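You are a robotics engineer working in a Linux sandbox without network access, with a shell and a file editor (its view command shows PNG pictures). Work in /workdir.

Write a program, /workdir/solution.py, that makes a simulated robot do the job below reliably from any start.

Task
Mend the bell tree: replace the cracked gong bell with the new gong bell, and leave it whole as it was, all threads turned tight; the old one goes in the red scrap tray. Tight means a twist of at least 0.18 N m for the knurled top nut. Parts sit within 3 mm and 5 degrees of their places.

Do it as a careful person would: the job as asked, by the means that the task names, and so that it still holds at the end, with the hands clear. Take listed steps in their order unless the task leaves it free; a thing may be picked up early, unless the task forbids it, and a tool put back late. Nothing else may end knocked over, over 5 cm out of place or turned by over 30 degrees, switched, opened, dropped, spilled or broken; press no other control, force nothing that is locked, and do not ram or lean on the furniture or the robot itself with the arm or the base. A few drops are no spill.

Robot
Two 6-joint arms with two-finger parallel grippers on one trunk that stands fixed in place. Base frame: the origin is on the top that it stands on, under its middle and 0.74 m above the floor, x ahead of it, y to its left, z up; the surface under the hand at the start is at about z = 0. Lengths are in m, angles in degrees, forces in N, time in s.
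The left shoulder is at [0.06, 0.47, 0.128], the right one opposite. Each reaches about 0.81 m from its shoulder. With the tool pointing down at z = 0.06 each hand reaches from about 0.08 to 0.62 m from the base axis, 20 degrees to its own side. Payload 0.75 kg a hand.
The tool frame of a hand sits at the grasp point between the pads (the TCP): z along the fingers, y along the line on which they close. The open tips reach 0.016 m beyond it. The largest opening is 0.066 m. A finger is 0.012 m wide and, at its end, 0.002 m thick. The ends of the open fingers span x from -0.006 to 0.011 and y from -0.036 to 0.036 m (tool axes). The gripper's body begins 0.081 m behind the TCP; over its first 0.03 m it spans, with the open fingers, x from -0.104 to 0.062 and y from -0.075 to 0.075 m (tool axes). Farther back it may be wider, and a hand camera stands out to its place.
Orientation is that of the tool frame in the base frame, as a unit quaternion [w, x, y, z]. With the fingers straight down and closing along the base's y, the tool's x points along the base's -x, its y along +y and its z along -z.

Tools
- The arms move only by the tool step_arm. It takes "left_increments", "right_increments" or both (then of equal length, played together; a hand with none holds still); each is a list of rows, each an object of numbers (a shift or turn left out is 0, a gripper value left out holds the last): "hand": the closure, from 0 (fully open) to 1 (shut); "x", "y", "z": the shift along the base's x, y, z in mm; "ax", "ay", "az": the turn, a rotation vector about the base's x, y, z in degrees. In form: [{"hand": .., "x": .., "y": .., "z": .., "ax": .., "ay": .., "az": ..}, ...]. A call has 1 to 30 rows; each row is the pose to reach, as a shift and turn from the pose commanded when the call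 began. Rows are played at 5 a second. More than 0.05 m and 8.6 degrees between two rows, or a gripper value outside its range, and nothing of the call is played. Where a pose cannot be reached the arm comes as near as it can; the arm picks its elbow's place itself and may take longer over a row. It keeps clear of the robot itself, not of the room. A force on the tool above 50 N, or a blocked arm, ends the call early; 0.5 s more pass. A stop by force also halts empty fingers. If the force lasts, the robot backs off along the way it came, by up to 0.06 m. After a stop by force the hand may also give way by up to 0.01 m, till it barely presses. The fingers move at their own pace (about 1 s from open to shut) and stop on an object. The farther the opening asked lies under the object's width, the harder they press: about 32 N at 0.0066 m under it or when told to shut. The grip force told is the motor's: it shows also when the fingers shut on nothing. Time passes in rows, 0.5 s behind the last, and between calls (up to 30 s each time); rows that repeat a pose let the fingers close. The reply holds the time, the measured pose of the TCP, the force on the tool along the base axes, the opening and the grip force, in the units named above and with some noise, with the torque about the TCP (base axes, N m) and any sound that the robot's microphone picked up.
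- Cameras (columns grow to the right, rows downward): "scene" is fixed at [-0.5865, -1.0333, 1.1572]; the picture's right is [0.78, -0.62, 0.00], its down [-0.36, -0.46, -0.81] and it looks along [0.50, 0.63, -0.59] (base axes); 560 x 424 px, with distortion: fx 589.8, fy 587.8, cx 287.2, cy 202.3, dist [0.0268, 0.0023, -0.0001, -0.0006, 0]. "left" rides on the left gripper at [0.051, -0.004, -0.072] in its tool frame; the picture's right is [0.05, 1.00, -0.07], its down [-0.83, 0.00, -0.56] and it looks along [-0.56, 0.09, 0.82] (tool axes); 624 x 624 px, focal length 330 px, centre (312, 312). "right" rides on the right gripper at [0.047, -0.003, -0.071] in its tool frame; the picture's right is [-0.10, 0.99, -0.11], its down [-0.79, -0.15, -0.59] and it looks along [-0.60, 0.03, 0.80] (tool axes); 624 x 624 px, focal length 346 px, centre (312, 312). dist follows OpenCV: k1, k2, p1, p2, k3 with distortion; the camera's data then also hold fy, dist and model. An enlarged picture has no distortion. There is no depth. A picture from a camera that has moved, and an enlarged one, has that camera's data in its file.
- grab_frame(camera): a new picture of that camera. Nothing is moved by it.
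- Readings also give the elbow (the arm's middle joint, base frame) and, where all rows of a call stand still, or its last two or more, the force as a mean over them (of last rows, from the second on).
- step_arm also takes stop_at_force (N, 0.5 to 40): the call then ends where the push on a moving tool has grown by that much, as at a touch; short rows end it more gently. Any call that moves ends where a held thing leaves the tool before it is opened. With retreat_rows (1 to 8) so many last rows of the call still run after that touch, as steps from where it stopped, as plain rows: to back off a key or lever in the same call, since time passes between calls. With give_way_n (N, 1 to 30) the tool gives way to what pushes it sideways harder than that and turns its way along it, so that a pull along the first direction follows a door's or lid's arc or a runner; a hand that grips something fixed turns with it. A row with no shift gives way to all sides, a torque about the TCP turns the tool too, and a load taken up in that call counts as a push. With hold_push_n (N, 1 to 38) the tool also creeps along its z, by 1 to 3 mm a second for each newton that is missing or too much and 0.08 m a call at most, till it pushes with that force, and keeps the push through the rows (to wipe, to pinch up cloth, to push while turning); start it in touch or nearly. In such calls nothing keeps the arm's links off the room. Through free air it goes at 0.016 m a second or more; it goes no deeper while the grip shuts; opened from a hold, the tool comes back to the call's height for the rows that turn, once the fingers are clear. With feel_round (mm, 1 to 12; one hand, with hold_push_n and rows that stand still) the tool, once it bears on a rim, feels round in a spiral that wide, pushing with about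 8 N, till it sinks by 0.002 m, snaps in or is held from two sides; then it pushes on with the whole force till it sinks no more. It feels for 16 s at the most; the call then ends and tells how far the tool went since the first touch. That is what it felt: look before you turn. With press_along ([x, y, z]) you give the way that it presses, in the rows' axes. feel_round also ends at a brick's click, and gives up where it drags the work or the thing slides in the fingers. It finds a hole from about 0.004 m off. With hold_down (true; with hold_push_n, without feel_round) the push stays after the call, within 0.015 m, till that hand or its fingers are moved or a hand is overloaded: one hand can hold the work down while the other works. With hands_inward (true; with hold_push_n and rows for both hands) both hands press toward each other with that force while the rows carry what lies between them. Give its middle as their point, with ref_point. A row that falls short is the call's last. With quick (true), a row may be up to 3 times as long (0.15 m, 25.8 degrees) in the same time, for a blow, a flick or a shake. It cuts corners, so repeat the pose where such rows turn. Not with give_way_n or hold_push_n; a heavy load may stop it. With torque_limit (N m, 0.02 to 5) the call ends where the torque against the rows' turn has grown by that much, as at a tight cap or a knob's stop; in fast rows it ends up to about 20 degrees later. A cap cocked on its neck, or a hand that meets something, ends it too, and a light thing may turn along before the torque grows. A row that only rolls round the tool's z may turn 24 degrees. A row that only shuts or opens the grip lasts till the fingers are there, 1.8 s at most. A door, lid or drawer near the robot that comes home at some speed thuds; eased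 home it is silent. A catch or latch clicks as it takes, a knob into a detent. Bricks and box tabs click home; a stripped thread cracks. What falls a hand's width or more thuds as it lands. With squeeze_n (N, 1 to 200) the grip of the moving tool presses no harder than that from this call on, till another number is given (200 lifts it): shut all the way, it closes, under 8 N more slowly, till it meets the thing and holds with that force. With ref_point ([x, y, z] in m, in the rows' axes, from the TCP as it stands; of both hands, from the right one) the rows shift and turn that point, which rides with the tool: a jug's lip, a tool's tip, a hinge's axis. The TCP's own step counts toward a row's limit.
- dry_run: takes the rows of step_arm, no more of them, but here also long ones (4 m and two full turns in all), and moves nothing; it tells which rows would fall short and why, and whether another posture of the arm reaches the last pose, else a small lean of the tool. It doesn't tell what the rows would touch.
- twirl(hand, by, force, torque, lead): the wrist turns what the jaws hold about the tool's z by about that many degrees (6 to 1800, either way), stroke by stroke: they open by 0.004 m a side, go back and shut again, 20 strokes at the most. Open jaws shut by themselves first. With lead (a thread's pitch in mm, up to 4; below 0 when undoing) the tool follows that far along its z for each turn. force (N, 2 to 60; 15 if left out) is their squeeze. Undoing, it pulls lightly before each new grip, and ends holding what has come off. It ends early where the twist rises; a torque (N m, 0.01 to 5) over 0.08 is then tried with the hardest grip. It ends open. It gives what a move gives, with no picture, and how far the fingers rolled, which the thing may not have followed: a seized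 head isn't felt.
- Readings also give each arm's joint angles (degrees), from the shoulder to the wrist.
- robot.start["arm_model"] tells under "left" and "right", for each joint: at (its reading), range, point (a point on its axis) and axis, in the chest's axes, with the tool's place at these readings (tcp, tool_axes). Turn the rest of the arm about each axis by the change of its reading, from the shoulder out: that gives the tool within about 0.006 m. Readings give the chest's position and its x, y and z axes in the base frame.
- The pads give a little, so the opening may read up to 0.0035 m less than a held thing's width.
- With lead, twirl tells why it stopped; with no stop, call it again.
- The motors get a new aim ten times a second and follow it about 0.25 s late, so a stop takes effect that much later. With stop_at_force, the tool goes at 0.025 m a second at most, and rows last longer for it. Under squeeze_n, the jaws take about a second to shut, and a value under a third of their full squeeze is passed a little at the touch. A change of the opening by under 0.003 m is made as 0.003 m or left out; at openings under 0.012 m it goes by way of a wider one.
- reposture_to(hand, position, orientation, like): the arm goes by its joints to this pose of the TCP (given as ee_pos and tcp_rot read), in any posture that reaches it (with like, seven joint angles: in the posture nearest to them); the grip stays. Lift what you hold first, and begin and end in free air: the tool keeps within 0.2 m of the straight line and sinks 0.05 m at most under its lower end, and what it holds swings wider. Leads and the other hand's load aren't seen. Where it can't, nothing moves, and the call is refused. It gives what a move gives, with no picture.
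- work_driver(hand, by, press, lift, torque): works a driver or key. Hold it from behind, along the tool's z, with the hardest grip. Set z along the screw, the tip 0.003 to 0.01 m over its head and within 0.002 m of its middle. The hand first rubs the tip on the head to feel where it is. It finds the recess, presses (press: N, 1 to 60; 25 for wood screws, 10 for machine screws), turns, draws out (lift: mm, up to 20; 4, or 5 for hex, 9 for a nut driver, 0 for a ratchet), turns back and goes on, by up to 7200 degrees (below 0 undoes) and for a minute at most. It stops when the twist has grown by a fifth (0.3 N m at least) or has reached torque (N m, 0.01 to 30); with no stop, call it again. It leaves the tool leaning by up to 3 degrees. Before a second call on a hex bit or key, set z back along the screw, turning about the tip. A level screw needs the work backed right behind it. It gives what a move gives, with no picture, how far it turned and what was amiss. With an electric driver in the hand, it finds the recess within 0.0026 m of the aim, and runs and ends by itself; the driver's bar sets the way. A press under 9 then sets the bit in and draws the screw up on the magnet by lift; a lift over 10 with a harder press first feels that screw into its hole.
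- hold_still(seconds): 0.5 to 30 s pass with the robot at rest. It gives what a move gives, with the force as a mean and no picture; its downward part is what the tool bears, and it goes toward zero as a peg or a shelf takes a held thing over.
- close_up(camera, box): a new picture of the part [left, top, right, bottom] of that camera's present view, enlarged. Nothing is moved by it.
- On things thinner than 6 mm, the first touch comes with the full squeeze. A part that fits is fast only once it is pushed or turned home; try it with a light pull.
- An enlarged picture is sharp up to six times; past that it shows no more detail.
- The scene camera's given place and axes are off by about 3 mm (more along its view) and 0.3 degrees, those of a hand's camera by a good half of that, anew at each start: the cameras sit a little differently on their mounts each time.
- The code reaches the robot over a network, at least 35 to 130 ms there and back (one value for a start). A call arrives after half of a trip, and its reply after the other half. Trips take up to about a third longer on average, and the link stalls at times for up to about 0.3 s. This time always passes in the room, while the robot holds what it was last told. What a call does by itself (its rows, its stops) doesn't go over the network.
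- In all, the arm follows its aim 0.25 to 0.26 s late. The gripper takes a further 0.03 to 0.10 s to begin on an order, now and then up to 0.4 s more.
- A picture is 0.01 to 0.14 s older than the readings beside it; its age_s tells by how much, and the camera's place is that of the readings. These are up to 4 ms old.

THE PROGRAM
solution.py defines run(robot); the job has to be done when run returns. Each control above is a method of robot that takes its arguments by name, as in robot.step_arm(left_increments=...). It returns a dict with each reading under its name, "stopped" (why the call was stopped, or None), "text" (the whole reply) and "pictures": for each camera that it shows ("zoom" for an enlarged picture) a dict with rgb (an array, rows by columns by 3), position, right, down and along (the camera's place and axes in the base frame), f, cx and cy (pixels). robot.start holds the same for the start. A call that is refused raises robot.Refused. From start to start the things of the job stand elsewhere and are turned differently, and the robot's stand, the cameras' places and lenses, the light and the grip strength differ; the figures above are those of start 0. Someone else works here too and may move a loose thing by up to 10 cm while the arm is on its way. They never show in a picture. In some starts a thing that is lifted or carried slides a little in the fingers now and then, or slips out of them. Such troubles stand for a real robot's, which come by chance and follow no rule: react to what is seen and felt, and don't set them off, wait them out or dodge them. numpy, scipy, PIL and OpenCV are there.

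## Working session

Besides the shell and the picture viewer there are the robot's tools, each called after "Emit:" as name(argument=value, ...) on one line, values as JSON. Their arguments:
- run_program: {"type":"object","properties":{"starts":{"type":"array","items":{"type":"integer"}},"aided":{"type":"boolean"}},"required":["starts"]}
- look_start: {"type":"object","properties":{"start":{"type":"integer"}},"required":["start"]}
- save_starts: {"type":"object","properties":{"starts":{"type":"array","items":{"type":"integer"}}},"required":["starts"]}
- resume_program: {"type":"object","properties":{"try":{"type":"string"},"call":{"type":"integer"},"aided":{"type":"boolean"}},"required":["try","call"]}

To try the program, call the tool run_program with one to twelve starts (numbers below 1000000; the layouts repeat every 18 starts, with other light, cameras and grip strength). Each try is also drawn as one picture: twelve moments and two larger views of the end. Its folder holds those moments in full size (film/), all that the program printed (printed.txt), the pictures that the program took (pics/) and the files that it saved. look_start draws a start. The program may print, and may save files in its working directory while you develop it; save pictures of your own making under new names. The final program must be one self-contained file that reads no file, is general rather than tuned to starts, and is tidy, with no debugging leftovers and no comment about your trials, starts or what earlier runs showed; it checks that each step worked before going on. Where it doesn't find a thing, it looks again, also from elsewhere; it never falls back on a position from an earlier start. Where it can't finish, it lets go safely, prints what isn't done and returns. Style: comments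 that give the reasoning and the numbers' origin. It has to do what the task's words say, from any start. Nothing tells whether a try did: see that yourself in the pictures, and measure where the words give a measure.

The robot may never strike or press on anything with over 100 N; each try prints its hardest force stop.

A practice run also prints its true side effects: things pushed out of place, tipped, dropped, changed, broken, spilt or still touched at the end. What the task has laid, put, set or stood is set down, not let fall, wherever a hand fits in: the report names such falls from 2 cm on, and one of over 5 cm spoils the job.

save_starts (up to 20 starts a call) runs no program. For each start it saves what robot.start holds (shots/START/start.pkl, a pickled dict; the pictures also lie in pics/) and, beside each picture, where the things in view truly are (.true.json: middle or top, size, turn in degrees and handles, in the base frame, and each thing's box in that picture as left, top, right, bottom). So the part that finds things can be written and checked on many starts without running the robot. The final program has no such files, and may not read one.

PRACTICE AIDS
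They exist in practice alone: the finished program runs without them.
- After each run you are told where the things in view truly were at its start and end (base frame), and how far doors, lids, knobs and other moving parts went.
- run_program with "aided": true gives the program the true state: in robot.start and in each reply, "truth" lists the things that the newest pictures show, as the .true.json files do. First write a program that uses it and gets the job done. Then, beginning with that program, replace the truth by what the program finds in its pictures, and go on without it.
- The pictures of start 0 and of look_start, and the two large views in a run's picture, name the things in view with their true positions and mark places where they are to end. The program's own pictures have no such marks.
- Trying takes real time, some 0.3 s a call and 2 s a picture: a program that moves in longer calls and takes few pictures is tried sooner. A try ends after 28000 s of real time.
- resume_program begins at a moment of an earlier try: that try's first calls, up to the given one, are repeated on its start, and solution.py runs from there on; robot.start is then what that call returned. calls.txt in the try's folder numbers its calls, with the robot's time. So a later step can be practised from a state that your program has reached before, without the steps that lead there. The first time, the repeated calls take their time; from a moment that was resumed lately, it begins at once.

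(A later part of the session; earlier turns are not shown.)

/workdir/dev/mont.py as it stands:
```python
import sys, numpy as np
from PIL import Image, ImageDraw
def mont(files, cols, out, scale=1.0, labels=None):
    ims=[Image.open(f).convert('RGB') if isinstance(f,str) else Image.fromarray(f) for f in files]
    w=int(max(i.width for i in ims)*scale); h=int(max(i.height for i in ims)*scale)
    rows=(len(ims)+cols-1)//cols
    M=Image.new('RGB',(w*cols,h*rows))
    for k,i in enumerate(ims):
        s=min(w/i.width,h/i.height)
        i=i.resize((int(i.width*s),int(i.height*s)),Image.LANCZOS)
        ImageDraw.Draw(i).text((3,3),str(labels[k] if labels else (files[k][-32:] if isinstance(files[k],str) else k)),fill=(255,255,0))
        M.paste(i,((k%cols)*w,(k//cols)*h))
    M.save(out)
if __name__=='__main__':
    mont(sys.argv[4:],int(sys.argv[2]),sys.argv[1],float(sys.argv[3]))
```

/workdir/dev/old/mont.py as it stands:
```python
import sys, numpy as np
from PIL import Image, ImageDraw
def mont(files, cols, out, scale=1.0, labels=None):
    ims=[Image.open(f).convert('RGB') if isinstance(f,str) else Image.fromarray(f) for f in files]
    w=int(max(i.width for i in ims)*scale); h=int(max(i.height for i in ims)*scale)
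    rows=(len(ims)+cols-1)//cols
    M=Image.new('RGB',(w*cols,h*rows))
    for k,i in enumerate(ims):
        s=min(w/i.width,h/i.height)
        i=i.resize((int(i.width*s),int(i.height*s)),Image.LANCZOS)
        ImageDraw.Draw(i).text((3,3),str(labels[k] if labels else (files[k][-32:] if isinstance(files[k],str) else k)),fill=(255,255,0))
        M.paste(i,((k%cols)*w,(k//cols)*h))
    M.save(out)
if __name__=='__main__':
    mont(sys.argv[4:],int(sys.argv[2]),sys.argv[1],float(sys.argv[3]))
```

```bash
cd /workdir; sed -n 1,420p dev/job.py
```

```text
from core import *
import dbg
LOG=print
SHOW=lambda *a: None
SURVEY = [(0.12, 0, 0.29, 5, 0), (0.03, 0.03, 0.28, 0, 50), (0.03, -0.03, 0.28, 0, -50), (0.02, 0, 0.265, 0, 0),
          (0.10, 0.07, 0.25, 15, 0), (0.17, 0.0, 0.17, 20, 0), (0.16, -0.02, 0.22, 35, 0), (0.08, -0.08, 0.25, 5, 0)]
LOOKOUTS = [(0.28, 0), (0.28, -0.2), (0.28, 0.2), (0.12, -0.15), (0.12, 0.15), (0.4, -0.1), (0.4, 0.1), (0.33, -0.35), (0.33, 0.35)]
PITCH = 1.25 * MM
STROKE = 155
TRAY_FLOOR = 6 * MM


def flat(v):
    return norm(np.asarray(v)[..., :2], axis=-1)


class Part:
    def __init__(self, name, outline, seat, ledge, neck, mouth):
        self.name, self.outline, self.seat, self.ledge, self.neck, self.mouth = name, outline, seat, ledge, neck, mouth
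        self.shape = Shape([(outline, 0)])
        self.radius = self.shape.r.max()
        self.body = None


def gong(name, size):
    return Part(name, bell(size), (37.5 + 27.03 * size) * MM, 21.1 * MM, 19.4 * MM, 6.7 * MM)


class Job:
    def __init__(self, robot):
        self.arms = [Arm(robot, side, robot.start) for side in ('right', 'left')]
        self.nut = Part('top nut', NUT, 179 * MM, 0.0, 25.3 * MM, 0.0)
        self.stack = [gong(f'{name} bell', size) for size, name in enumerate(('largest', 'large', 'middle', 'small', 'smallest'))]
        self.stack.append(self.nut)
        self.loose = []
        self.tree = Body(None, np.zeros(3))
        self.restack()
        self.views = []
        self.busy = None

    def restack(self):
        rod = [] if self.nut in self.stack else [(ROD, 0)]
        self.tree.shape = Shape([(FOOT, 0)] + rod + [(part.outline, part.seat) for part in self.stack])

    def note(self, part, body=None):
        """Keeps book: the part is off the tree, at `body`, or else on top of the tree."""
        self.stack, self.loose = ([other for other in group if other is not part] for group in (self.stack, self.loose))
        (self.loose if body else self.stack).append(part)
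        part.body = body or part.body
        self.restack()

    # Getting about

    def clear_height(self, arm):
        return self.tree.at(self.tree.shape.top)[2] + (0.052 if arm.held else 0.035)

    def travel(self, arm, p, R, **options):
        """Goes to a pose by a way that passes over the tree, not through it."""
        if self.busy not in (None, arm):
            self.go_home(self.busy)
        self.busy = arm
        here, attitude = arm.pose()
        near = flat(np.linspace(here, p, 20) - self.tree.origin).min() < 0.19
        level = self.clear_height(arm) if near else self.tree.origin[2] + 0.16
        path = [arm.q]
        for corner, attitude in ((here, attitude), (p, R)):
            if corner[2] < level - 0.01 and flat(p - here) > 0.03:
                corner = np.r_[corner[:2], level]
                if not arm.held and arm.solve(corner, attitude, path[-1])[1] > MM:
                    attitude = arm.facing(corner, arm.tilt_for(corner))
                path += arm.line(corner, attitude, q=path[-1])
        arm.play(path[1:] + arm.line(p, R, q=path[-1]), **options)

    def go_home(self, arm):
        home = arm.shoulder * [1, 0.94, 0] + [0.2, 0, 0.3]
        self.travel(arm, home, arm.facing(home), wait=0)
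        self.busy = None

    def view_from(self, arm, p, tilt=0, roll=0):
        self.travel(arm, p, arm.facing(p, max(tilt, arm.tilt_for(p)), roll))
        view = arm.look()
        self.views.append((arm, view))
        return view

    def arm_for(self, spot):
        """The arm that gets to a spot on the table without reaching across the tree."""
        return min(self.arms, key=lambda arm: 2 * flat(spot - arm.shoulder) - flat(self.tree.origin - arm.shoulder))

    # Looking

    def spot_tree(self, view):
        found = []
        for uv in brass_patches(view, 8)[:4]:
            for height in (0.08, 0.095, 0.11, 0.125, 0.14):
                body = Body(self.tree.shape, view.on_level(uv, height) - 0.11 * UP, UP, self.tree.scale)
                if flat(body.origin) < 0.6:
                    body = fit([view], slide(view, body), shift=0.05, pivot=0.11)
                    if body.match > 0.3 and body.shown > 0.6 and abs(body.origin[2]) < 0.05:
                        found.append(body)
        return max(found, key=lambda body: body.match, default=None)

    def find_tree(self, arm):
        for x, y in LOOKOUTS:
            spot = np.array([x, y, 0])
            view = self.view_from(arm, arm.beside(spot, back=min(0.25, flat(spot - arm.shoulder) - 0.22), up=0.3), 15)
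            seen = self.spot_tree(view)
            SHOW(view, seen, 'spot')
            if seen:
                self.tree.origin[:2] = seen.origin[:2]
                return view, seen
        raise Trouble('the bell tree is not to be seen')

    def fit_tree(self, view, tree):
        seen = best_of(fit([view], guess, shift=0.005, lean=1e-4, pivot=0.12) for guess in (tree, slide(view, tree, 25)))
        seen.axis = UP
        return best_of(fit([view], seen.moved(k * MM * view.R[1]), shift=0.005, lean=0.002, pivot=0.12, reaches=(2, 2, 1.5, 1.2))
                       for k in (-3, -1.5, 0, 1.5, 3))

    def see_tree(self, view):
        seen = self.fit_tree(view, self.tree)
        SHOW(view, seen, 'tree', self.tree)
        LOG('tree', round(seen.match, 2), round(seen.shown, 2), seen.at(ROD_TIP) / MM, seen.axis[:2] * 57)
        if seen.match < 0.3:
            raise Missed('the tree is not as expected')
        self.tree.origin[:2] = seen.at(0.12)[:2]
        return seen

    def survey(self):
        for arm in self.arms:
            self.go_home(arm)
        for arm in self.arms[::-1]:
            view, seen = self.find_tree(arm)
            for pose in [None] + SURVEY:
                if pose:
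                    view = self.view_from(arm, arm.beside(self.tree.origin * [1, 1, 0], *pose[:3]), *pose[3:])
                    seen = fit([view], slide(view, self.tree), pivot=0.12)
                arm.sightings.append((view, view.R @ (seen.at(0.12) - view.c) / seen.scale, view.R @ seen.axis))
                r = calibrate([arm], self.tree)
                LOG('cal', round(seen.match, 2), self.tree.origin * 1000, round(self.tree.scale, 4), np.degrees(arm.offsets))
            for i, (view, _, _) in enumerate(arm.sightings):
                seen = fit([view], self.tree, pivot=0.12, reaches=(4, 3, 2, 1.5, 1.2))
                arm.sightings[i] = (view, view.R @ (seen.at(0.12) - view.c) / seen.scale, view.R @ seen.axis)
            for x, y in ((0.33, 0.3), (0.08, 0.26)):
                self.view_from(arm, np.array([x, y * np.sign(arm.shoulder[1]), 0.32]))
        r = calibrate(self.arms, self.tree)
        LOG('both', self.tree.origin * 1000, round(self.tree.scale, 4), np.abs(r).max(1), r.std(0))
        self.plan = Plan([arm.place(view) for arm, view in self.views], self.tree)

    def cracked_bell(self):
        shades = []
        for arm in self.arms:
            for view, _, _ in arm.sightings:
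                shades.append([])
                for part in self.stack[:-1]:
                    band = ring(part.radius, part.seat + 5 * MM, np.arange(60) * np.pi / 30)
                    band = band[~self.tree.shape.hides(band, (view.c - self.tree.origin) / self.tree.scale)]
                    uv = view.px(self.tree.origin + self.tree.scale * band)
                    uv = uv[view.shows(uv)]
                    shades[-1].append(np.median(view.sample(uv[None])[..., 0]) if len(uv) else np.nan)
        LOG('shades', np.nanmedian(shades, axis=0))
        return int(np.nanmedian(shades, axis=0).argmin())

    def spot_part(self, view, part):
        found = []
        others = [other.body for other in self.loose if other is not part]
        view = view.without(self.tree)
        guesses = [view.on_level(uv, self.tree.origin[2] + 0.015) - 0.012 * UP for uv in brass_patches(view, 4)[:6]]
        for origin in [part.body.origin] + guesses:
            if flat(origin - part.body.origin) < 0.2:
                body = Body(part.shape, origin, UP, self.tree.scale)
                for guess in (body, slide(view, body, 25)):
                    body = fit([view], guess, shift=[0.02, 0.02, 0.004], lean=0.01, pivot=0.015)
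                    if (body.match > 0.3 and body.shown > 0.6 and abs(body.origin[2] - self.tree.origin[2]) < 0.015
                            and all(flat(body.origin - other.origin) > 0.025 for other in others)):
                        found.append(body)
        seen = max(found, key=lambda body: body.match - flat(body.origin - part.body.origin), default=None)
        SHOW(view, seen, 'part')
        LOG('part', part.name, seen and (round(seen.match, 2), seen.origin / MM))
        return seen

    def find_part(self, part):
        places = sorted((np.r_[place, 0] for place in LOOKOUTS), key=lambda place: flat(place - part.body.origin))
        for place in [part.body.origin * [1, 1, 0]] + places:
            arm = self.arm_for(place)
            seen = self.spot_part(self.view_from(arm, arm.beside(place, back=min(0.08, flat(place - arm.shoulder) - 0.18), up=0.28)), part)
            if seen:
                return seen
        raise Trouble(f'the {part.name} is not to be seen')

    def see_held(self, arm, view):
        p, R = arm.pose(view.q)
        guesses = [arm.held.moved(p + R @ shift, R) for shift in np.array([[0, 0, 0], [0, 0, 4], [3, 0, 2], [-3, 0, 2]]) * MM]
        seen = max((fit([view], guess, shift=3 * MM, pivot=0.02) for guess in guesses), key=lambda body: body.match)
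        SHOW(view, seen, 'held')
        held = seen.moved(-R.T @ p, R.T)
        LOG('held', round(seen.match, 2), (held.origin - arm.held.origin) / MM, (held.axis - arm.held.axis) * 57, held.origin / MM)
        arm.held = held
        return seen

    # Taking and putting

    def shut_on(self, arm, part):
        width = arm.grip(0)
        LOG('width', part.name, width / MM, part.neck * self.tree.scale / MM)
        if abs(width - part.neck * self.tree.scale) > 4 * MM:
            raise Missed(f'the fingers missed the {part.name}')

    def grasp(self, arm, part, body, R):
        pad = PAD * [0.6 if part is self.nut else 1, 1, 1]
        p = body.at(part.ledge) + (((pad - FINGER) @ R[2]).max() + 1.5 * MM) * UP - R @ pad
        arm.move(p + 0.015 * UP, R, wait=0, opening=0.045)
        arm.move(p, R, step=0.005)
        LOG('settle', arm.settle(p, R, across=0.6 * MM, point=pad))
        self.shut_on(arm, part)
        p, R = arm.pose()
        arm.held = body.moved(-R.T @ p, R.T)
        arm.held.origin[1] = 0

    def hover_height(self, part):
        """Height of the tool at which a held part clears the rod."""
        return self.tree.at(ROD_TIP + part.ledge)[2] + 0.028

    def working_tilt(self, arm, part, *points):
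        top = np.r_[self.tree.origin[:2], self.hover_height(part)]
        return arm.tilt_for(top, *points, stretch=0.6 if part is self.nut else 0.58)

    def lift_off(self, arm, part):
        R = arm.facing(self.tree.origin, self.working_tilt(arm, part))
        self.travel(arm, self.tree.at(ROD_TIP) + 0.04 * UP, R, opening=0.05)
        seen = self.see_tree(arm.look())
        self.grasp(arm, part, Body(part.shape, seen.at(part.seat), seen.axis, seen.scale), R)
        self.draw_up(arm, part)

    def draw_up(self, arm, part):
        p, R = arm.pose()
        self.note(part, arm.held.moved(p, R))
        arm.move(np.r_[p[:2], self.hover_height(part)], R, step=0.005)
        view = arm.look()
        part.body = self.see_held(arm, view)

    def pick_up(self, arm, part):
        for height in (0.16, 0.1):
            R = arm.facing(part.body.origin, self.working_tilt(arm, part, part.body.origin + 0.16 * UP))
            self.travel(arm, part.body.origin + 0.04 * UP - (height - 0.04) * R[:, 2], R, opening=OPENING)
            seen = self.spot_part(arm.look(), part)
            if not seen or flat(seen.origin - part.body.origin) > height / 5:
                raise Missed(f'the {part.name} is not where it was')
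            part.body = seen
        self.grasp(arm, part, part.body, R)
        arm.move(arm.pose()[0] + 0.04 * UP, R, step=0.01)
        self.see_held(arm, arm.look())

    def held_tilt(self, arm):
        return np.degrees(np.arctan2(*-arm.held.axis[[0, 2]]))

    def placing_pose(self, arm, target, height=0.0):
        """The tool's pose that stands the held part upright with this height of it at the target."""
        R = arm.facing(target, self.held_tilt(arm))
        R = turn(np.cross(R @ arm.held.axis, UP)) @ R
        return target - R @ arm.held.at(height), R

    def free_spot(self, arm, part):
        plan = self.plan
        room = plan.room(Plan.BARE) - part.radius
        for other in self.loose:
            if other is not part:
                room = np.minimum(room, plan.distance(other.body.origin) - other.radius - max(part.radius, 0.03))
        reach = plan.distance(arm.shoulder)
        for limit in (plan.distance(self.tree.origin) - 0.15, plan.distance(np.zeros(3)) - 0.15, reach - 0.17, 0.44 - reach,
                      0.4 - plan.places[..., 0], plan.places[..., 0] + 0.02):
            room = np.minimum(room, limit)
        if room.max() < 0.01:
            return None
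        return plan.best(np.minimum(room, 0.02) - 0.01 * plan.places[..., 0])

    def tray_spot(self, arm, part):
        room = self.plan.room(Plan.RED)
        return self.plan.best(room) if room.max() > part.radius else None

    def look_over(self, arm, spot):
        for side in (-0.14, 0.14) if arm.held else (0,):
            view = self.view_from(arm, arm.beside(spot, back=0.03, side=side, up=0.28))
            self.plan.renew(view, self.standing(arm), spot, 0.2)

    def standing(self, arm):
        return [self.tree] + [part.body for part in self.loose] + ([arm.held.moved(*arm.pose())] if arm.held else [])

    def set_down(self, arm, part, choose, floor=0.0):
        for _ in range(3):
            spot = choose(arm, part)
            if spot is None:
                raise Trouble(f'there is no place for the {part.name}')
            spot[2] = self.tree.origin[2] + floor
            LOG('spot', spot / MM)
            self.travel(arm, *self.placing_pose(arm, spot + 0.035 * UP))
            view = arm.look()
            part.body = self.see_held(arm, view)
            if not self.plan.renew(view, self.standing(arm), spot, 0.12) or _ == 2:
                break
            LOG('ground changed')
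            self.look_over(arm, spot)
        p, R = self.placing_pose(arm, spot)
        arm.move(p + 0.008 * UP, R, step=0.008, wait=0)
        for depth in np.arange(3, 16, 3) * MM:
            arm.move(p - depth * UP, R, step=0.002)
            LOG('down', depth / MM, (arm.pose()[0] - p) / MM)
            if arm.pose()[0][2] - p[2] + depth > 2.5 * MM:
                break
        part.body = arm.held.moved(*arm.pose())
        self.let_go(arm)
        arm.move(arm.pose()[0] + 0.06 * UP, R, step=0.015)
        seen = self.spot_part(arm.look(), part)
        if not seen:
            raise Missed(f'the {part.name} does not stand where it was set down')
        part.body = seen

    def park(self, arm, part):
        self.set_down(arm, part, self.free_spot)

    def scrap(self, arm, part):
        self.set_down(arm, part, self.tray_spot, TRAY_FLOOR)

    def let_go(self, arm):
        arm.held = None
        arm.relax()
        arm.grip(0.045)

    def thread_on(self, arm, part):
        enough = (2 if part is self.nut else 4) * MM
        for side in np.sign(arm.shoulder[1]) * np.array([-0.085, 0.07, -0.1, -0.07, 0.08]):
            tilt = self.held_tilt(arm)
            self.travel(arm, *self.placing_pose(arm, arm.beside(self.tree.at(ROD_TIP), back=0.01 + 0.002 * tilt, side=side, up=0.012)))
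            view = arm.look()
            part.body = self.see_held(arm, view)
            seen = self.see_tree(view.without(part.body))
            tip = arm.beside(seen.at(ROD_TIP), back=0.4 * MM)
            arm.move(*self.placing_pose(arm, tip + 0.008 * UP))
            part.body = self.see_held(arm, arm.look())
            p, R = self.placing_pose(arm, tip, part.mouth)
            LOG('settle', arm.settle(p + 3 * MM * UP, R, point=arm.held.at(part.mouth)))
            arm.move(p - (enough + 5 * MM) * UP, R, step=1.5 * MM, wait=3)
            for felt in (False, True):
                if felt:
                    arm.relax()
                    arm.rows([{}] * 2, hold_push_n=3, feel_round=3, press_along=[0, 0, -1])
                off = arm.held.moved(*arm.pose()).at(part.mouth) - tip
                out = unit((tip - arm.shoulder) * [1, 1, 0])
                LOG('sunk', part.name, arm.side, round(tilt), felt, np.array([-out, np.cross(UP, out), -UP]) @ off / MM)
                if -off[2] > enough:
                    return seen
            arm.move(p + 0.015 * UP, R, step=0.004)
        raise Trouble(f'the {part.name} does not go onto the rod')

    def put_on(self, arm, part):
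        seen = self.thread_on(arm, part)
        p, R = self.placing_pose(arm, seen.at(part.seat))
        p[:2] = arm.pose()[0][:2]
        arm.move(p + 5 * MM * UP, R, step=0.004, wait=0)
        for depth in (3, 7, 11):
            arm.move(p - depth * MM * UP, R, step=0.002)
            LOG('seat', (arm.pose()[0] - p) / MM)
            if arm.pose()[0][2] - p[2] < 1.5 * MM:
                break
        self.let_go(arm)
        self.note(part)
        arm.move(np.r_[p[:2], self.clear_height(arm)], R, step=0.015)
        if not self.sits(part, arm.look()):
            raise Missed(f'the {part.name} does not sit in its place')

    def sits(self, part, view):
        seen = self.see_tree(view)
        seat = seen.at(part.seat)
        top = fit([view], Body(part.shape, seat, seen.axis, seen.scale), shift=2 * MM, lean=0.03, reaches=(4, 3, 2, 1.5, 1.2))
        SHOW(view, top, 'sits')
        LOG('sits', part.name, round(top.match, 2), (top.origin - seat) / MM, top.axis[:2] * 57)
        return top.match > 0.3 and norm(top.origin - seat) < 3 * MM and flat(top.axis) < np.radians(5)

    # The nut

    def see_nut(self, view, rises=(-2, 0, 2)):
        rest = Body(Shape([(FOOT, 0)] + [(part.outline, part.seat) for part in self.stack[:-1]]), self.tree.origin, UP, self.tree.scale)
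        nut = Body(self.nut.shape, self.tree.at(self.nut.seat), UP, self.tree.scale)
        guess = rest
        rest = self.fit_tree(view.without(nut), rest)
        nut = best_of(fit([view], Body(nut.shape, rest.at(self.nut.seat + rise * MM), rest.axis, rest.scale),
                          shift=[MM, MM, 3 * MM], lean=0.01, reaches=(6, 4, 3, 2, 1.5, 1.2)) for rise in rises)
        height = (nut.origin - rest.origin) @ rest.axis / rest.scale
        SHOW(view, [rest, nut], 'nut', guess)
        LOG('nut', round(rest.match, 2), round(nut.match, 2), 'height', round(height / MM, 2), nut.origin / MM)
        if min(nut.match, rest.match) < 0.3:
            raise Missed('the top nut is not where it was')
        self.nut.seat, self.tree.origin[:2] = height, rest.at(0.12)[:2]
        self.restack()
        return nut

    def take_nut(self, arm, nut, roll, depth):
        """Shuts the fingers on the nut with the hand rolled this far and the nut's underside this far beyond the grasp point."""
        arm.roll(roll)
        R = arm.pose()[1]
        R = turn(np.cross(R[:, 2], -UP)) @ R
        point = np.array([1.0 * MM, 0, depth])
        LOG('settle', arm.settle(nut.origin - R @ point, R, across=0.5 * MM, point=point))
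        self.shut_on(arm, self.nut)

    def undo_nut(self, arm):
        R = arm.facing(self.tree.origin)
        p = self.tree.at(self.nut.seat) + 0.02 * UP
        self.travel(arm, arm.beside(p, back=0.06, up=0.01), R, opening=0.05)
        nut = self.see_nut(arm.look())
        arm.move(nut.origin + 0.02 * UP, R, step=0.015)
        nut = self.see_nut(arm.look())
        for stroke in range(16):
            self.take_nut(arm, nut, STROKE, (13 if self.nut.seat < 182 * MM else 18) * MM)
            arm.roll(-STROKE, push=2.5)
            if self.nut.seat > 183 * MM:
                before, height = arm.pose()[0][2], self.nut.seat
                arm.roll(push=-6, wait=4)
                rise = (arm.pose()[0][2] - before) / MM
                nut = self.see_nut(arm.look(), (1, rise - 2, rise, rise + 2))
                LOG('pull', rise)
```

```bash
cd /workdir; sed -n 420,520p dev/job.py; cat dev/drv.py dev/dbg.py dev/brief.sh; cat solution.py
```

```text
                LOG('pull', rise)
                if self.nut.seat - height > 3 * MM:
                    p, R = arm.pose()
                    arm.held = nut.moved(-R.T @ p, R.T)
                    self.draw_up(arm, self.nut)
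                    arm.move(arm.beside(arm.pose()[0], back=0.08), R)
                    arm.roll(0)
                    return
            self.let_go(arm)
            nut = self.see_nut(arm.look())
        raise Trouble('the top nut does not come off')

    def twist(self, arm):
        return -arm.torques()[5]

    def do_up_nut(self, arm, part):
        self.thread_on(arm, part)
        arm.roll(60, push=5.5)
        self.let_go(arm)
        part.seat = ROD_TIP - 3 * MM
        self.note(part)
        tight = False
        for stroke in range(16):
            nut = self.see_nut(arm.look())
            if tight:
                break
            self.take_nut(arm, nut, -STROKE, 13 * MM)
            twists = [0]
            while not tight and np.degrees(arm.q[5]) < STROKE - 15:
                arm.roll(np.degrees(arm.q[5]) + (30 if twists[-1] < 0.1 else 10), push=5, wait=0)
                twists.append(self.twist(arm))
                tight = twists[-1] > 0.3 and arm.rows([{}]) and self.twist(arm) > 0.22
            LOG('twists', np.array(twists[1:]))
            self.let_go(arm)
        arm.move(arm.beside(arm.pose()[0], up=0.01))
        arm.roll(0)
        arm.move(arm.beside(arm.pose()[0], back=0.07))

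    # The whole

    def take(self, arm, part):
        if part in self.loose:
            self.pick_up(arm, part)
        elif part is self.nut:
            self.undo_nut(arm)
        else:
            self.lift_off(arm, part)

    def choose_arm(self, part, put):
        nearest = sorted(self.arms, key=lambda arm: flat(self.tree.origin - arm.shoulder))
        if part is self.nut:
            return nearest[0]
        if put == self.scrap:
            return self.arm_for(self.tray_spot(None, part))
        if part in self.loose:
            return self.arm_for(part.body.origin)
        return next((arm for arm in nearest if self.free_spot(arm, part) is not None), nearest[0])

    def take_stock(self, arm, part):
        arm.held = None
        arm.grip(0.05)
        arm.roll(0)
        self.go_home(arm)
        self.note(part, part.body or self.tree)
        view, seen = self.find_tree(arm)
        view = self.view_from(arm, arm.beside(self.tree.origin, back=0.07, up=0.27))
        self.note(part)
        if not self.sits(part, view):
            self.note(part, part.body)
            part.body = self.find_part(part)

    def bring(self, part, put):
        for _ in range(5):
            arm = self.choose_arm(part, put)
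            try:
                self.take(arm, part)
                put(arm, part)
                return
            except Missed as miss:
                print(miss)
                LOG('MISSED', miss)
                self.take_stock(arm, part)
        raise Trouble(f'the {part.name} could not be brought to its place')

    def steps(self):
        yield self.survey
        yield self.choose
        for part in [self.nut] + self.above[::-1]:
            yield lambda: self.bring(part, self.park)
        yield lambda: self.bring(self.old, self.scrap)
        for part in [self.new] + self.above:
            yield lambda: self.bring(part, self.put_on)
        yield lambda: self.bring(self.nut, self.do_up_nut)
        yield lambda: self.go_home(self.busy)

    def choose(self):
        size = self.cracked_bell()
        self.old, self.above, self.new = self.stack[size], self.stack[size + 1:-1], gong('new bell', size)
        self.note(self.new, Body(self.new.shape, self.plan.best(self.plan.room(Plan.GREEN))))
        self.new.body = self.find_part(self.new)
import sys; sys.path.insert(0,'/workdir/dev')
import job, core, dbg, pickle, cv2, traceback, copy, numpy as np
def strip(v): 
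    d=dict(v.__dict__); d['lin']=None; return d
def back(v,d):
    v.__dict__.update(d); v.lin=cv2.GaussianBlur(v.rgb.astype('f4'),(0,0),0.7)
def save(j,name):
    rs=[a.robot for a in j.arms]; vs=j.views; j.views=[]
    if hasattr(j,'old'):
        for a in j.arms: a.sightings=[]
    for a in j.arms: a.robot=None
    core.View.__getstate__=strip
    pickle.dump(j,open(name,'wb')); del core.View.__getstate__
    for a,r in zip(j.arms,rs): a.robot=r
    j.views=vs
def go(robot,resume=None,stop=99,then=None):
    R=dbg.Spy(robot); job.LOG=R.log; n=[0]
    def show(v,b,tag,extra=None):
        d=strip(v); d['rgb']=cv2.imencode('.png',v.rgb)[1]; d['free']=cv2.imencode('.png',v.free)[1]
        pickle.dump((R.n,tag,d,b,extra,dict(R.truth)),open('views.pkl','ab'))
        n[0]+=1; dbg.draw(v,b or [],f'v{R.n:04d}_{n[0]}_{tag}.jpg')
    job.SHOW=show; first=0
    if resume:
        core.View.__setstate__=back; j=pickle.load(open(f'/workdir/runs/{resume[0]}/s{resume[1]}.pkl','rb')); del core.View.__setstate__; first=resume[1]
        r=R.hold_still(seconds=0.5)
        for a in j.arms: a.robot=R; a.take(r)
    else: j=job.Job(R)
    if then: return then(j,R)
    try:
        for i,step in enumerate(j.steps()):
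            if i<first: continue
            save(j,f's{i}.pkl'); R.log('=== step',i,'after call',R.n)
            if i>=stop: break
            step()
    except Exception: R.log(traceback.format_exc()); print(traceback.format_exc()[-150:])
import numpy as np, cv2, pickle, core, os
np.set_printoptions(precision=2,suppress=True,linewidth=220)
class Spy:
    """wraps robot: logs every call to log.txt"""
    def __init__(s,robot):
        s.r=robot; s.start=robot.start; s.Refused=robot.Refused; s.n=0; s.f=open('log.txt','w'); s.truth={}; s.note(robot.start)
    def note(s,o): s.truth.update({t['name']:t for t in o.get('truth',[]) if 'centre' in t})
    def log(s,*a): print(*a,file=s.f,flush=True)
    def __getattr__(s,name):
        def call(**k):
            o=getattr(s.r,name)(**k); s.n+=1; s.note(o)
            hs=[h for h in('left','right') if h+'_increments' in k or k.get('hand')==h]
            for h in hs:
                rows=k.get(h+'_increments'); kk={a:b for a,b in k.items() if 'incr' not in a and a!='hand'}
                s.log(f'#{s.n}',name[:5],h[0],(len(rows),[round(rows[-1].get(a,0),1) for a in 'xyz']) if rows else '',kk or '','t',o['clock'],'p',np.array(o[h+'_ee_pos'])*1000,'F',o.get(h+'_mean force',o[h+'_ft_force']),'T',o[h+'_wrist_torque'],'w %.1f'%(o[h+'_gripper_width']*1000),o[h+'_grip_force'],'r',o[h+'_joint angles'][-1],o['stopped'] or '')
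                extra=[l for l in o['text'].split('\n') if l.strip() and not l.startswith(('left_','right_','clock','chest','left joints','right joints'))]
                if extra: s.log('      >',' | '.join(extra))
            return o
        return call
def draw(v,bodies,name=None,up=1):
    im=cv2.resize((255*(v.rgb/255.)**0.7).astype('u1'),None,fx=up,fy=up,interpolation=cv2.INTER_CUBIC)
    cs,_=cv2.findContours(v.free,cv2.RETR_LIST,cv2.CHAIN_APPROX_SIMPLE); cv2.drawContours(im,[c*up for c in cs],-1,(0,120,255),1)
    for b in bodies if isinstance(bodies,list) else [bodies]:
        m=core.edges(v,b,1.2)
        if not m: continue
        for uv,d,w in zip(m['uv'],m['d'],m['w']):
            cv2.circle(im,tuple(np.round(((uv+0.5)*up-0.5)*16).astype(int)),12,(0,255,0) if w>0.3 and abs(d)<1.2 else (255,0,255),-1,cv2.LINE_AA,4)
        cv2.putText(im,'%.2f'%b.match,(8,40),0,0.7,(255,255,0),2)
    if name: cv2.imwrite(name,im[...,::-1])
    return im
#!/bin/bash
# brief.sh RUN pattern
for d in /workdir/runs/$1*; do echo "## $d"; grep -E "$2" $d/log.txt | sed 's/array//g; s/  */ /g; s/np.float64//g' | cut -c1-${3:-170}; done
import sys; sys.path.insert(0,'/workdir/dev')
import drv
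def run(robot): drv.go(robot)
```

```bash
cd /workdir; ls runs/024_start2 | head -50; grep -v '^> stops' runs/024_start2/log.txt | awk '/=== step 2/,0' | cut -c1-230 | head -90
```

```text
calls.txt
film
film.png
log.txt
pics
printed.txt
s0.pkl
s1.pkl
s2.pkl
solution.py
v0004_1_spot.jpg
v0027_2_spot.jpg
v0049_3_part.jpg
v0052_4_nut.jpg
v0054_5_nut.jpg
v0069_6_nut.jpg
v0076_7_spot.jpg
v0078_8_tree.jpg
v0078_9_sits.jpg
v0080_10_nut.jpg
v0082_11_nut.jpg
v0093_12_nut.jpg
v0100_13_spot.jpg
v0102_14_tree.jpg
v0102_15_sits.jpg
v0104_16_nut.jpg
v0106_17_nut.jpg
v0120_18_nut.jpg
v0136_19_spot.jpg
v0138_20_tree.jpg
v0138_21_sits.jpg
v0140_22_nut.jpg
v0142_23_nut.jpg
v0156_24_nut.jpg
v0162_25_spot.jpg
v0164_26_tree.jpg
v0164_27_sits.jpg
v0166_28_nut.jpg
v0168_29_nut.jpg
v0179_30_nut.jpg
v0185_31_spot.jpg
v0187_32_tree.jpg
v0187_33_sits.jpg
views.pkl
=== step 2 after call 49
#50 step_ r (10, [83.0, -135.5, 21.0])  t 102.2 p [ 269.4 -447.   301.1] F [-2.6, -1.2, -4.0] T [0.08, -0.15, 0.04] w 66.1 0.2 r 1.1 
#51 step_ l (23, [-27.7, -386.6, -90.9])  t 107.3 p [244.8  54.2 200.1] F [4.4, -9.64, 2.57] T [0.18, 0.02, 0.03] w 50.1 0.0 r 1.3 
nut 0.48 0.68 height 179.15 [270.23   8.95 169.21]
#53 step_ l (8, [25.7, -55.7, -16.3])  t 110.1 p [268.8   1.  189.3] F [-5.01, 10.55, -4.15] T [-0.22, -0.01, -0.04] w 50.1 0.0 r 1.0 
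nut 0.46 0.63 height 179.03 [270.32   9.28 169.09]
#55 step_ l (12, [0.0, 1.6, 5.2])  t 113.7 p [269.1   0.6 192. ] F [-1.9, 3.4, -1.8] T [-0.01, 0.03, -0.06] w 50.1 0.1 r 81.7 
#56 step_ l (12, [-0.0, 0.0, -0.0])  t 116.7 p [267.7   1.8 195.8] F [-4.52, 10.21, -4.54] T [-0.19, -0.07, 0.03] w 50.1 0.0 r 154.9 
#57 step_ l (6, [1.0, 3.5, -1.4])  t 118.5 p [270.    1.4 184.1] F [6.32, -14.18, 3.63] T [0.2, 0.0, 0.0] w 50.1 0.0 r 155.2 
#58 step_ l (3, [-2.7, -0.1, -5.3])  t 119.6 p [268.1   3.7 182.7] F [0.43, -0.44, -1.97] T [-0.12, -0.15, -0.02] w 50.1 0.0 r 155.3 
#59 step_ l (3, [2.7, -4.0, 6.1])  t 120.8 p [270.2   0.8 187.2] F [-1.46, 2.85, -3.68] T [-0.15, 0.01, -0.01] w 50.1 0.1 r 154.5 
#60 step_ l (3, [-2.0, 5.6, -7.6])  t 121.9 p [267.4   3.7 180.2] F [4.55, -10.6, 2.33] T [0.01, -0.07, 0.01] w 50.1 0.0 r 154.7 
#61 step_ l (3, [2.6, -4.3, 8.6])  t 123.1 p [269.8   2.1 181.8] F [2.37, -5.21, -1.45] T [0.16, 0.12, 0.02] w 50.1 0.0 r 154.6 
#62 step_ l (3, [-3.0, -0.5, -11.1])  t 124.2 p [268.2   3.1 184.2] F [-3.47, 8.18, -3.71] T [-0.18, -0.13, 0.01] w 50.1 0.0 r 154.6 
settle (6, array([ 0.39, -0.41,  0.06]))
#63 step_ l (5, [0.8, 1.7, 4.0])  t 125.8 p [268.3   3.1 184.7] F [-0.4, 1.21, -0.12] T [-0.12, -0.09, -0.01] w 23.5 32.7 r 154.7 
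#64 step_ l (3, [0, 0, 0])  t 127.0 p [268.3   3.1 184.7] F [-0.33, 0.91, 0.22] T [-0.08, 0.02, 0.01] w 23.5 32.9 r 154.7 
width top nut 23.5 25.596455144998213
#65 step_ l (23, [0.1, 0.5, -2.1])  t 132.1 p [260.4  -5.7 186.1] F [4.4, -11.8, 4.0] T [0.18, 0.05, 0.02] w 0.0 26.4 r 9.2 stopped in row 21 (left hand): the held thing left the tool; the commanded pose is now the measured one
      > stopped in row 21 (left hand): the held thing left the tool; the commanded pose is now the measured one
#66 step_ l (3, [-1.4, -1.4, -1.1])  t 133.2 p [260.3  -6.1 186. ] F [0.72, -2.35, -1.89] T [-0.04, -0.1, 0.0] w 0.0 26.2 r 9.3 
#67 step_ l (5, [-0.3, 0.6, -0.0])  t 134.8 p [274.4   1.1 186.2] F [6.68, -4.65, 0.66] T [0.14, 0.1, 0.08] w 44.5 0.1 r 9.7 
#68 step_ l (3, [0, 0, 0])  t 136.0 p [274.4   1.1 186.2] F [7.79, -7.14, 1.58] T [0.19, 0.11, 0.04] w 44.5 0.1 r 9.7 
nut 0.26 0.07 height 179.69 [247.77  12.77 171.44]
MISSED the top nut is not where it was
#70 step_ l (5, [8.0, 3.6, -5.2])  t 138.3 p [277.7   3.7 185.7] F [1.81, 2.06, -0.75] T [-0.02, -0.09, 0.18] w 50.1 0.1 r 10.2 
#71 step_ l (3, [0, 0, 0])  t 139.4 p [277.7   3.7 185.7] F [2.45, 0.18, -0.47] T [0.0, -0.08, 0.17] w 50.1 0.0 r 10.2 
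#72 step_ l (5, [5.8, 2.7, 1.0])  t 141.0 p [278.5   3.9 186.6] F [1.08, -0.55, 1.26] T [0.13, 0.16, 0.25] w 50.4 0.1 r 1.3 
#73 step_ l (12, [-3.8, 148.5, 81.3])  t 144.0 p [268.8 148.3 264.8] F [4.0, -8.1, 4.5] T [0.08, 0.15, -0.06] w 50.4 0.0 r 10.3 
#74 step_ l (12, [-9.6, 288.7, 31.5])  t 146.9 p [262.1 439.  301.3] F [3.4, -0.6, 3.6] T [-0.1, -0.18, 0.03] w 50.4 0.1 r -0.9 
#75 step_ l (15, [-87.5, -223.6, 4.9])  t 150.5 p [170.4 217.7 306.4] F [-1.73, 3.72, -3.78] T [0.14, 0.11, -0.07] w 50.4 0.0 r 2.1 
#77 step_ l (11, [49.1, -150.8, -48.5])  t 154.7 p [221.1  66.5 255.6] F [-3.15, 7.29, -4.43] T [-0.15, -0.15, 0.02] w 50.4 0.0 r 1.0 
tree 0.45 1.0 [248.41  13.21 179.59] [0.01 0.01]
sits top nut 0.61 [ 0.05 -0.16  0.03] [0.13 0.06]
#79 step_ l (7, [2.5, -3.4, -59.0])  t 157.2 p [222.2  63.2 197.5] F [1.09, -2.08, 3.46] T [0.15, 0.09, 0.01] w 50.4 0.0 r 1.1 
nut 0.49 0.67 height 179.24 [248.25  12.8  169.13]
#81 step_ l (9, [25.7, -59.1, -2.4])  t 160.2 p [248.2   3.2 190.4] F [-4.26, 10.3, -4.05] T [-0.19, -0.13, 0.03] w 50.4 0.1 r 1.6 
nut 0.48 0.61 height 178.86 [248.4   12.93 168.63]
#83 step_ l (12, [-1.1, 1.1, 4.9])  t 163.8 p [247.9   3.9 190.7] F [1.0, -2.4, -0.6] T [-0.04, -0.04, 0.0] w 50.4 0.1 r 81.6 
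#84 step_ l (12, [-0.0, 0.0, -0.0])  t 166.7 p [247.6   3.7 194.4] F [-0.42, 0.4, -0.49] T [0.15, 0.01, -0.03] w 50.4 0.1 r 154.4 
#85 step_ l (5, [-3.0, 4.6, -4.6])  t 168.3 p [246.    8.1 183.8] F [5.47, -12.75, 3.05] T [0.18, 0.12, 0.01] w 50.4 0.0 r 154.9 
#86 step_ l (3, [1.4, -3.5, -4.6])  t 169.5 p [246.8   6.  183.7] F [-0.05, 0.87, -0.68] T [0.15, 0.07, 0.01] w 50.4 0.0 r 154.9 
settle (2, array([-0.43,  0.44,  0.1 ]))
#87 step_ l (5, [-0.3, 0.6, -0.0])  t 171.1 p [246.3   5.8 183.8] F [0.83, -1.18, -0.08] T [0.02, 0.09, 0.0] w 24.4 32.8 r 154.9 
#88 step_ l (3, [0, 0, 0])  t 172.2 p [246.3   5.8 183.8] F [0.8, -1.72, 0.09] T [0.04, 0.1, -0.01] w 24.4 33.2 r 154.9 
width top nut 24.400000000000002 25.596455144998213
#89 step_ l (23, [-0.4, 0.9, -6.5])  t 177.0 p [240.3   0.9 184.3] F [-1.3, 2.9, -6.2] T [-0.02, -0.01, 0.01] w 0.0 26.1 r 18.8 stopped in row 21 (left hand): the held thing left the tool; the commanded pose is now the measured on
      > stopped in row 21 (left hand): the held thing left the tool; the commanded pose is now the measured one
#90 step_ l (3, [-0.9, 0.5, -9.4])  t 178.2 p [240.8  -0.3 184.1] F [1.97, -5.41, 3.56] T [0.23, 0.08, 0.01] w 0.0 25.9 r 19.0 
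#91 step_ l (5, [-0.2, 0.6, -0.1])  t 180.3 p [258.7   7.9 182.7] F [5.49, -0.86, 1.45] T [-0.1, 0.07, 0.07] w 44.8 0.1 r 19.3 
#92 step_ l (3, [0, 0, 0])  t 181.4 p [258.7   7.9 182.7] F [5.59, -1.13, 1.91] T [-0.04, 0.04, 0.07] w 44.8 0.0 r 19.3 
nut 0.27 0.22 height 182.15 [226.43   9.63 171.04]
MISSED the top nut is not where it was
#94 step_ l (5, [9.0, 2.9, 5.1])  t 183.6 p [261.1   9.4 182.6] F [2.46, 2.93, -2.86] T [-0.04, -0.14, 0.16] w 49.8 0.0 r 19.6 
#95 step_ l (3, [0, 0, 0])  t 184.7 p [261.1   9.3 182.6] F [2.26, 2.85, -2.25] T [-0.01, -0.14, 0.16] w 49.8 0.1 r 19.6 
#96 step_ l (6, [7.1, 3.6, -1.1])  t 186.5 p [259.5   7.3 184.7] F [4.23, -8.96, 7.12] T [0.13, 0.39, 0.33] w 49.8 0.0 r 2.1 
#97 step_ l (12, [1.3, 145.1, 87.1])  t 189.4 p [259.1 150.8 265.7] F [4.7, -6.7, 3.9] T [0.13, 0.07, -0.01] w 49.8 0.1 r 10.1 
#98 step_ l (12, [5.4, 286.7, 36.2])  t 192.4 p [261.4 440.  303.7] F [0.3, -0.6, -4.1] T [-0.09, -0.19, 0.01] w 49.8 0.0 r -1.6 
#99 step_ l (15, [-88.3, -224.4, -1.7])  t 196.0 p [173.5 217.4 306.1] F [-1.61, 3.56, -4.05] T [0.15, 0.11, -0.01] w 49.8 0.0 r 1.5 
#101 step_ l (11, [26.5, -143.4, -48.3])  t 200.2 p [201.4  73.4 256.8] F [-3.01, 7.23, -4.81] T [-0.15, -0.11, 0.0] w 49.8 0.1 r 1.2 
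tree 0.44 1.0 [227.85  17.27 179.46] [0.01 0.01]
sits top nut 0.6 [ 0.02 -0.1   0.04] [-0.05  0.02]
#103 step_ l (7, [5.1, -4.8, -60.5])  t 202.8 p [205.   67.7 200. ] F [0.08, -0.79, 2.89] T [0.17, 0.11, 0.0] w 49.8 0.1 r 1.3 
nut 0.49 0.65 height 179.22 [227.85  16.78 169.  ]
#105 step_ l (9, [18.6, -60.9, -5.0])  t 205.7 p [223.7  10.5 188.4] F [-2.86, 8.01, -2.62] T [0.2, 0.01, 0.0] w 49.8 0.0 r 1.5 
nut 0.47 0.62 height 179.03 [227.79  17.22 168.81]
#107 step_ l (12, [0.9, 1.9, 4.5])  t 209.3 p [224.8  10.5 191.2] F [0.2, 0.9, -0.1] T [0.15, 0.1, 0.01] w 49.8 0.0 r 81.7 
#108 step_ l (12, [-0.0, 0.0, -0.0])  t 212.2 p [224.6   9.4 194.6] F [-0.14, 0.17, 0.92] T [0.16, 0.14, 0.0] w 49.8 0.0 r 154.4 
#109 step_ l (4, [0.2, 3.6, -2.0])  t 213.6 p [225.4  11.5 184.2] F [4.71, -12.22, 2.37] T [0.17, 0.13, -0.01] w 49.8 0.0 r 154.6 
#110 step_ l (3, [0.1, -3.1, -4.3])  t 214.8 p [225.8  10.  183.1] F [3.56, -9.72, 2.61] T [0.14, 0.11, -0.03] w 49.8 0.1 r 154.7 
#111 step_ l (3, [-0.3, 0.7, 2.1])  t 215.9 p [225.8  10.  183.1] F [3.38, -8.62, 1.03] T [-0.14, 0.01, -0.04] w 49.8 0.1 r 154.7 
#112 step_ l (3, [-0.3, 0.7, -0.0])  t 217.1 p [225.9  10.2 182.8] F [3.82, -9.13, 1.61] T [-0.15, 0.03, 0.0] w 49.8 0.2 r 154.7 
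settle (4, array([-0.33,  0.54,  1.07]))
#113 step_ l (5, [0.3, -2.0, 2.2])  t 218.6 p [225.7  11.5 183. ] F [0.12, -0.77, -0.66] T [-0.19, -0.1, 0.01] w 24.4 33.3 r 154.7 
#114 step_ l (3, [0, 0, 0])  t 219.8 p [225.7  11.5 183. ] F [0.2, -0.49, 0.04] T [-0.13, -0.09, -0.01] w 24.4 32.7 r 154.7 
width top nut 24.400000000000002 25.596455144998213
#115 step_ l (23, [0.2, 0.2, -3.4])  t 224.9 p [223.9  10.5 186.1] F [-4.0, 9.1, -5.4] T [-0.08, 0.05, 0.24] w 24.4 33.4 r -5.9 
#116 step_ l (22, [-0.0, 0.1, -0.0])  t 229.4 p [250.8  14.5 190.8] F [0.9, 4.0, -1.9] T [0.02, 0.13, 0.05] w 0.0 25.9 r -125.6 stopped in row 17 (left hand): the held thing left the tool; the commanded pose is now the measured on
      > stopped in row 17 (left hand): the held thing left the tool; the commanded pose is now the measured one
#117 step_ l (3, [3.8, 2.9, 0.9])  t 230.5 p [252.2  14.  190.5] F [5.2, -8.9, 5.32] T [0.11, 0.03, 0.03] w 0.0 25.4 r -125.5 
#118 step_ l (5, [-0.8, 0.4, -0.0])  t 232.1 p [247.7  14.2 190.2] F [2.03, -4.74, 2.04] T [-0.16, -0.14, -0.01] w 44.8 0.1 r -125.8 
#119 step_ l (3, [0, 0, 0])  t 233.2 p [247.7  14.2 190.2] F [2.08, -5.04, 2.29] T [-0.18, -0.13, -0.03] w 44.8 0.1 r -125.8 
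nut 0.46 0.69 height 179.15 [232.14  17.96 168.83]
#121 step_ l (21, [0.9, -1.6, 4.6])  t 238.8 p [245.9  17.7 195.5] F [-4.5, 14.4, -4.0] T [-0.13, -0.11, -0.15] w 44.5 0.1 r 20.6 
#122 step_ l (20, [-0.0, 0.1, -0.0])  t 243.3 p [230.2   7.8 197.2] F [-3.91, -3.25, 4.14] T [0.26, -0.02, -0.04] w 44.0 0.0 r 154.2 
#123 step_ l (5, [-8.7, 2.4, 0.6])  t 244.9 p [218.8   9.5 195.8] F [-2.66, -10.44, 7.49] T [0.24, -0.15, 0.0] w 44.0 0.1 r 154.0 
#124 step_ l (4, [12.6, 0.7, -25.1])  t 246.3 p [220.8   7.7 195.8] F [-11.88, 8.28, 16.12] T [-0.18, -0.53, 0.04] w 43.4 0.1 r 153.8 
#125 step_ l (3, [8.0, 4.7, -11.9])  t 247.4 p [221.3   8.  195.7] F [-14.44, 9.02, 24.36] T [0.01, -0.96, 0.03] w 43.4 0.1 r 153.5 
#126 step_ l (3, [9.8, 3.0, -11.7])  t 248.6 p [229.    8.7 184.8] F [-14.21, 6.17, 26.02] T [-0.04, -0.59, -0.08] w 43.1 0.1 r 153.5 
#127 step_ l (3, [0.4, 3.3, 8.7])  t 249.7 p [229.8  10.8 185.2] F [-12.7, 3.63, 21.24] T [-0.06, -0.56, -0.04] w 43.4 0.1 r 153.7 
```

```bash
cd /workdir; cat > dev/tr.py <<'E'
import sys,pickle,numpy as np
sys.path.insert(0,'/workdir/dev'); import core
np.set_printoptions(precision=1,suppress=True,linewidth=220)
def load(run):
    f=open(f'/workdir/runs/{run}/views.pkl','rb'); out=[]
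    while True:
        try: out.append(pickle.load(f))
        except EOFError: return out
if __name__=='__main__':
    for n,tag,d,b,ex,T in load(sys.argv[1]):
        print(n,tag,*[(k,np.array(t['centre'])*1000,t.get('turn',t.get('turn_deg'))) for k,t in T.items() if any(w in k for w in sys.argv[2:])])
E
python3 - <<'E'
import sys; sys.path.insert(0,'/workdir/dev')
import tr
L=tr.load('024_start2'); 
for k,v in L[4][5].items(): print(k,v)
E
python3 dev/mont.py /tmp/m.png 3 0.7 runs/024_start2/v0054_5_nut.jpg runs/024_start2/v0069_6_nut.jpg runs/024_start2/v0093_12_nut.jpg
```

```text
bell tree foot {'name': 'bell tree foot', 'centre': [0.274, 0.007, 0.086], 'size': [0.127, 0.127, 0.192], 'yaw': -89.0, 'tilt': 0, 'foot_top_z': [-0.01, 0.182]}
largest gong bell {'name': 'largest gong bell', 'centre': [0.274, 0.007, 0.045], 'size': [0.108, 0.108, 0.034], 'yaw': -89.0, 'tilt': 0, 'foot_top_z': [0.028, 0.063]}
large gong bell {'name': 'large gong bell', 'centre': [0.274, 0.007, 0.073], 'size': [0.096, 0.096, 0.034], 'yaw': -89.0, 'tilt': 0, 'foot_top_z': [0.056, 0.09]}
new gong bell {'name': 'new gong bell', 'centre': [0.291, -0.208, 0.013], 'size': [0.084, 0.084, 0.034], 'yaw': -89.0, 'tilt': 0, 'foot_top_z': [-0.004, 0.031]}
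small gong bell {'name': 'small gong bell', 'centre': [0.274, 0.007, 0.128], 'size': [0.072, 0.072, 0.034], 'yaw': -89.0, 'tilt': 0, 'foot_top_z': [0.11, 0.145]}
smallest gong bell {'name': 'smallest gong bell', 'centre': [0.274, 0.007, 0.155], 'size': [0.061, 0.061, 0.034], 'yaw': -89.0, 'tilt': 0, 'foot_top_z': [0.138, 0.172]}
knurled top nut {'name': 'knurled top nut', 'centre': [0.274, 0.007, 0.192], 'size': [0.025, 0.025, 0.039], 'yaw': -89.0, 'tilt': 0, 'foot_top_z': [0.172, 0.211]}
cracked gong bell {'name': 'cracked gong bell', 'centre': [0.274, 0.007, 0.1], 'size': [0.084, 0.084, 0.034], 'yaw': -89.0, 'tilt': 0, 'foot_top_z': [0.083, 0.117]}
red scrap tray {'name': 'red scrap tray', 'centre': [0.258, 0.199, -0.002], 'size': [0.168, 0.168, 0.016], 'yaw': -107.0, 'tilt': 0, 'foot_top_z': [-0.01, 0.007]}
spares tray {'name': 'spares tray', 'centre': [0.275, -0.215, -0.002], 'size': [0.168, 0.168, 0.016], 'yaw': -103.0, 'tilt': 0, 'foot_top_z': [-0.01, 0.007]}
leaflet {'name': 'leaflet', 'centre': [0.571, -0.09, 0.123], 'size': [0.42, 0.193, 0.265], 'yaw': -74.0, 'tilt': 0, 'foot_top_z': [-0.01, 0.256]}
yellow t-shirt {'name': 'yellow t-shirt', 'centre': [0.529, -0.49, 0.026], 'corners': [[0.417, -0.549, 0.002], [0.495, -0.593, -0.004], [0.62, -0.409, -0.002], [0.569, -0.384, -0.002]], 'top_z': 0.105, 'own_corners': [[0.516, -0.412, -0.005], [0.532, -0.483, -0.005], [0.436, -0.549, -0.005], [0.6, -0.427, -0.005]], 'lies_open': 0.21, 'neck': [0.515, -0.576, -0.001]}
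clothes basket {'name': 'clothes basket', 'centre': [0.519, -0.488, 0.028], 'size': [0.264, 0.225, 0.076], 'yaw': -174.0, 'tilt': 0, 'foot_top_z': [-0.01, 0.067]}
```

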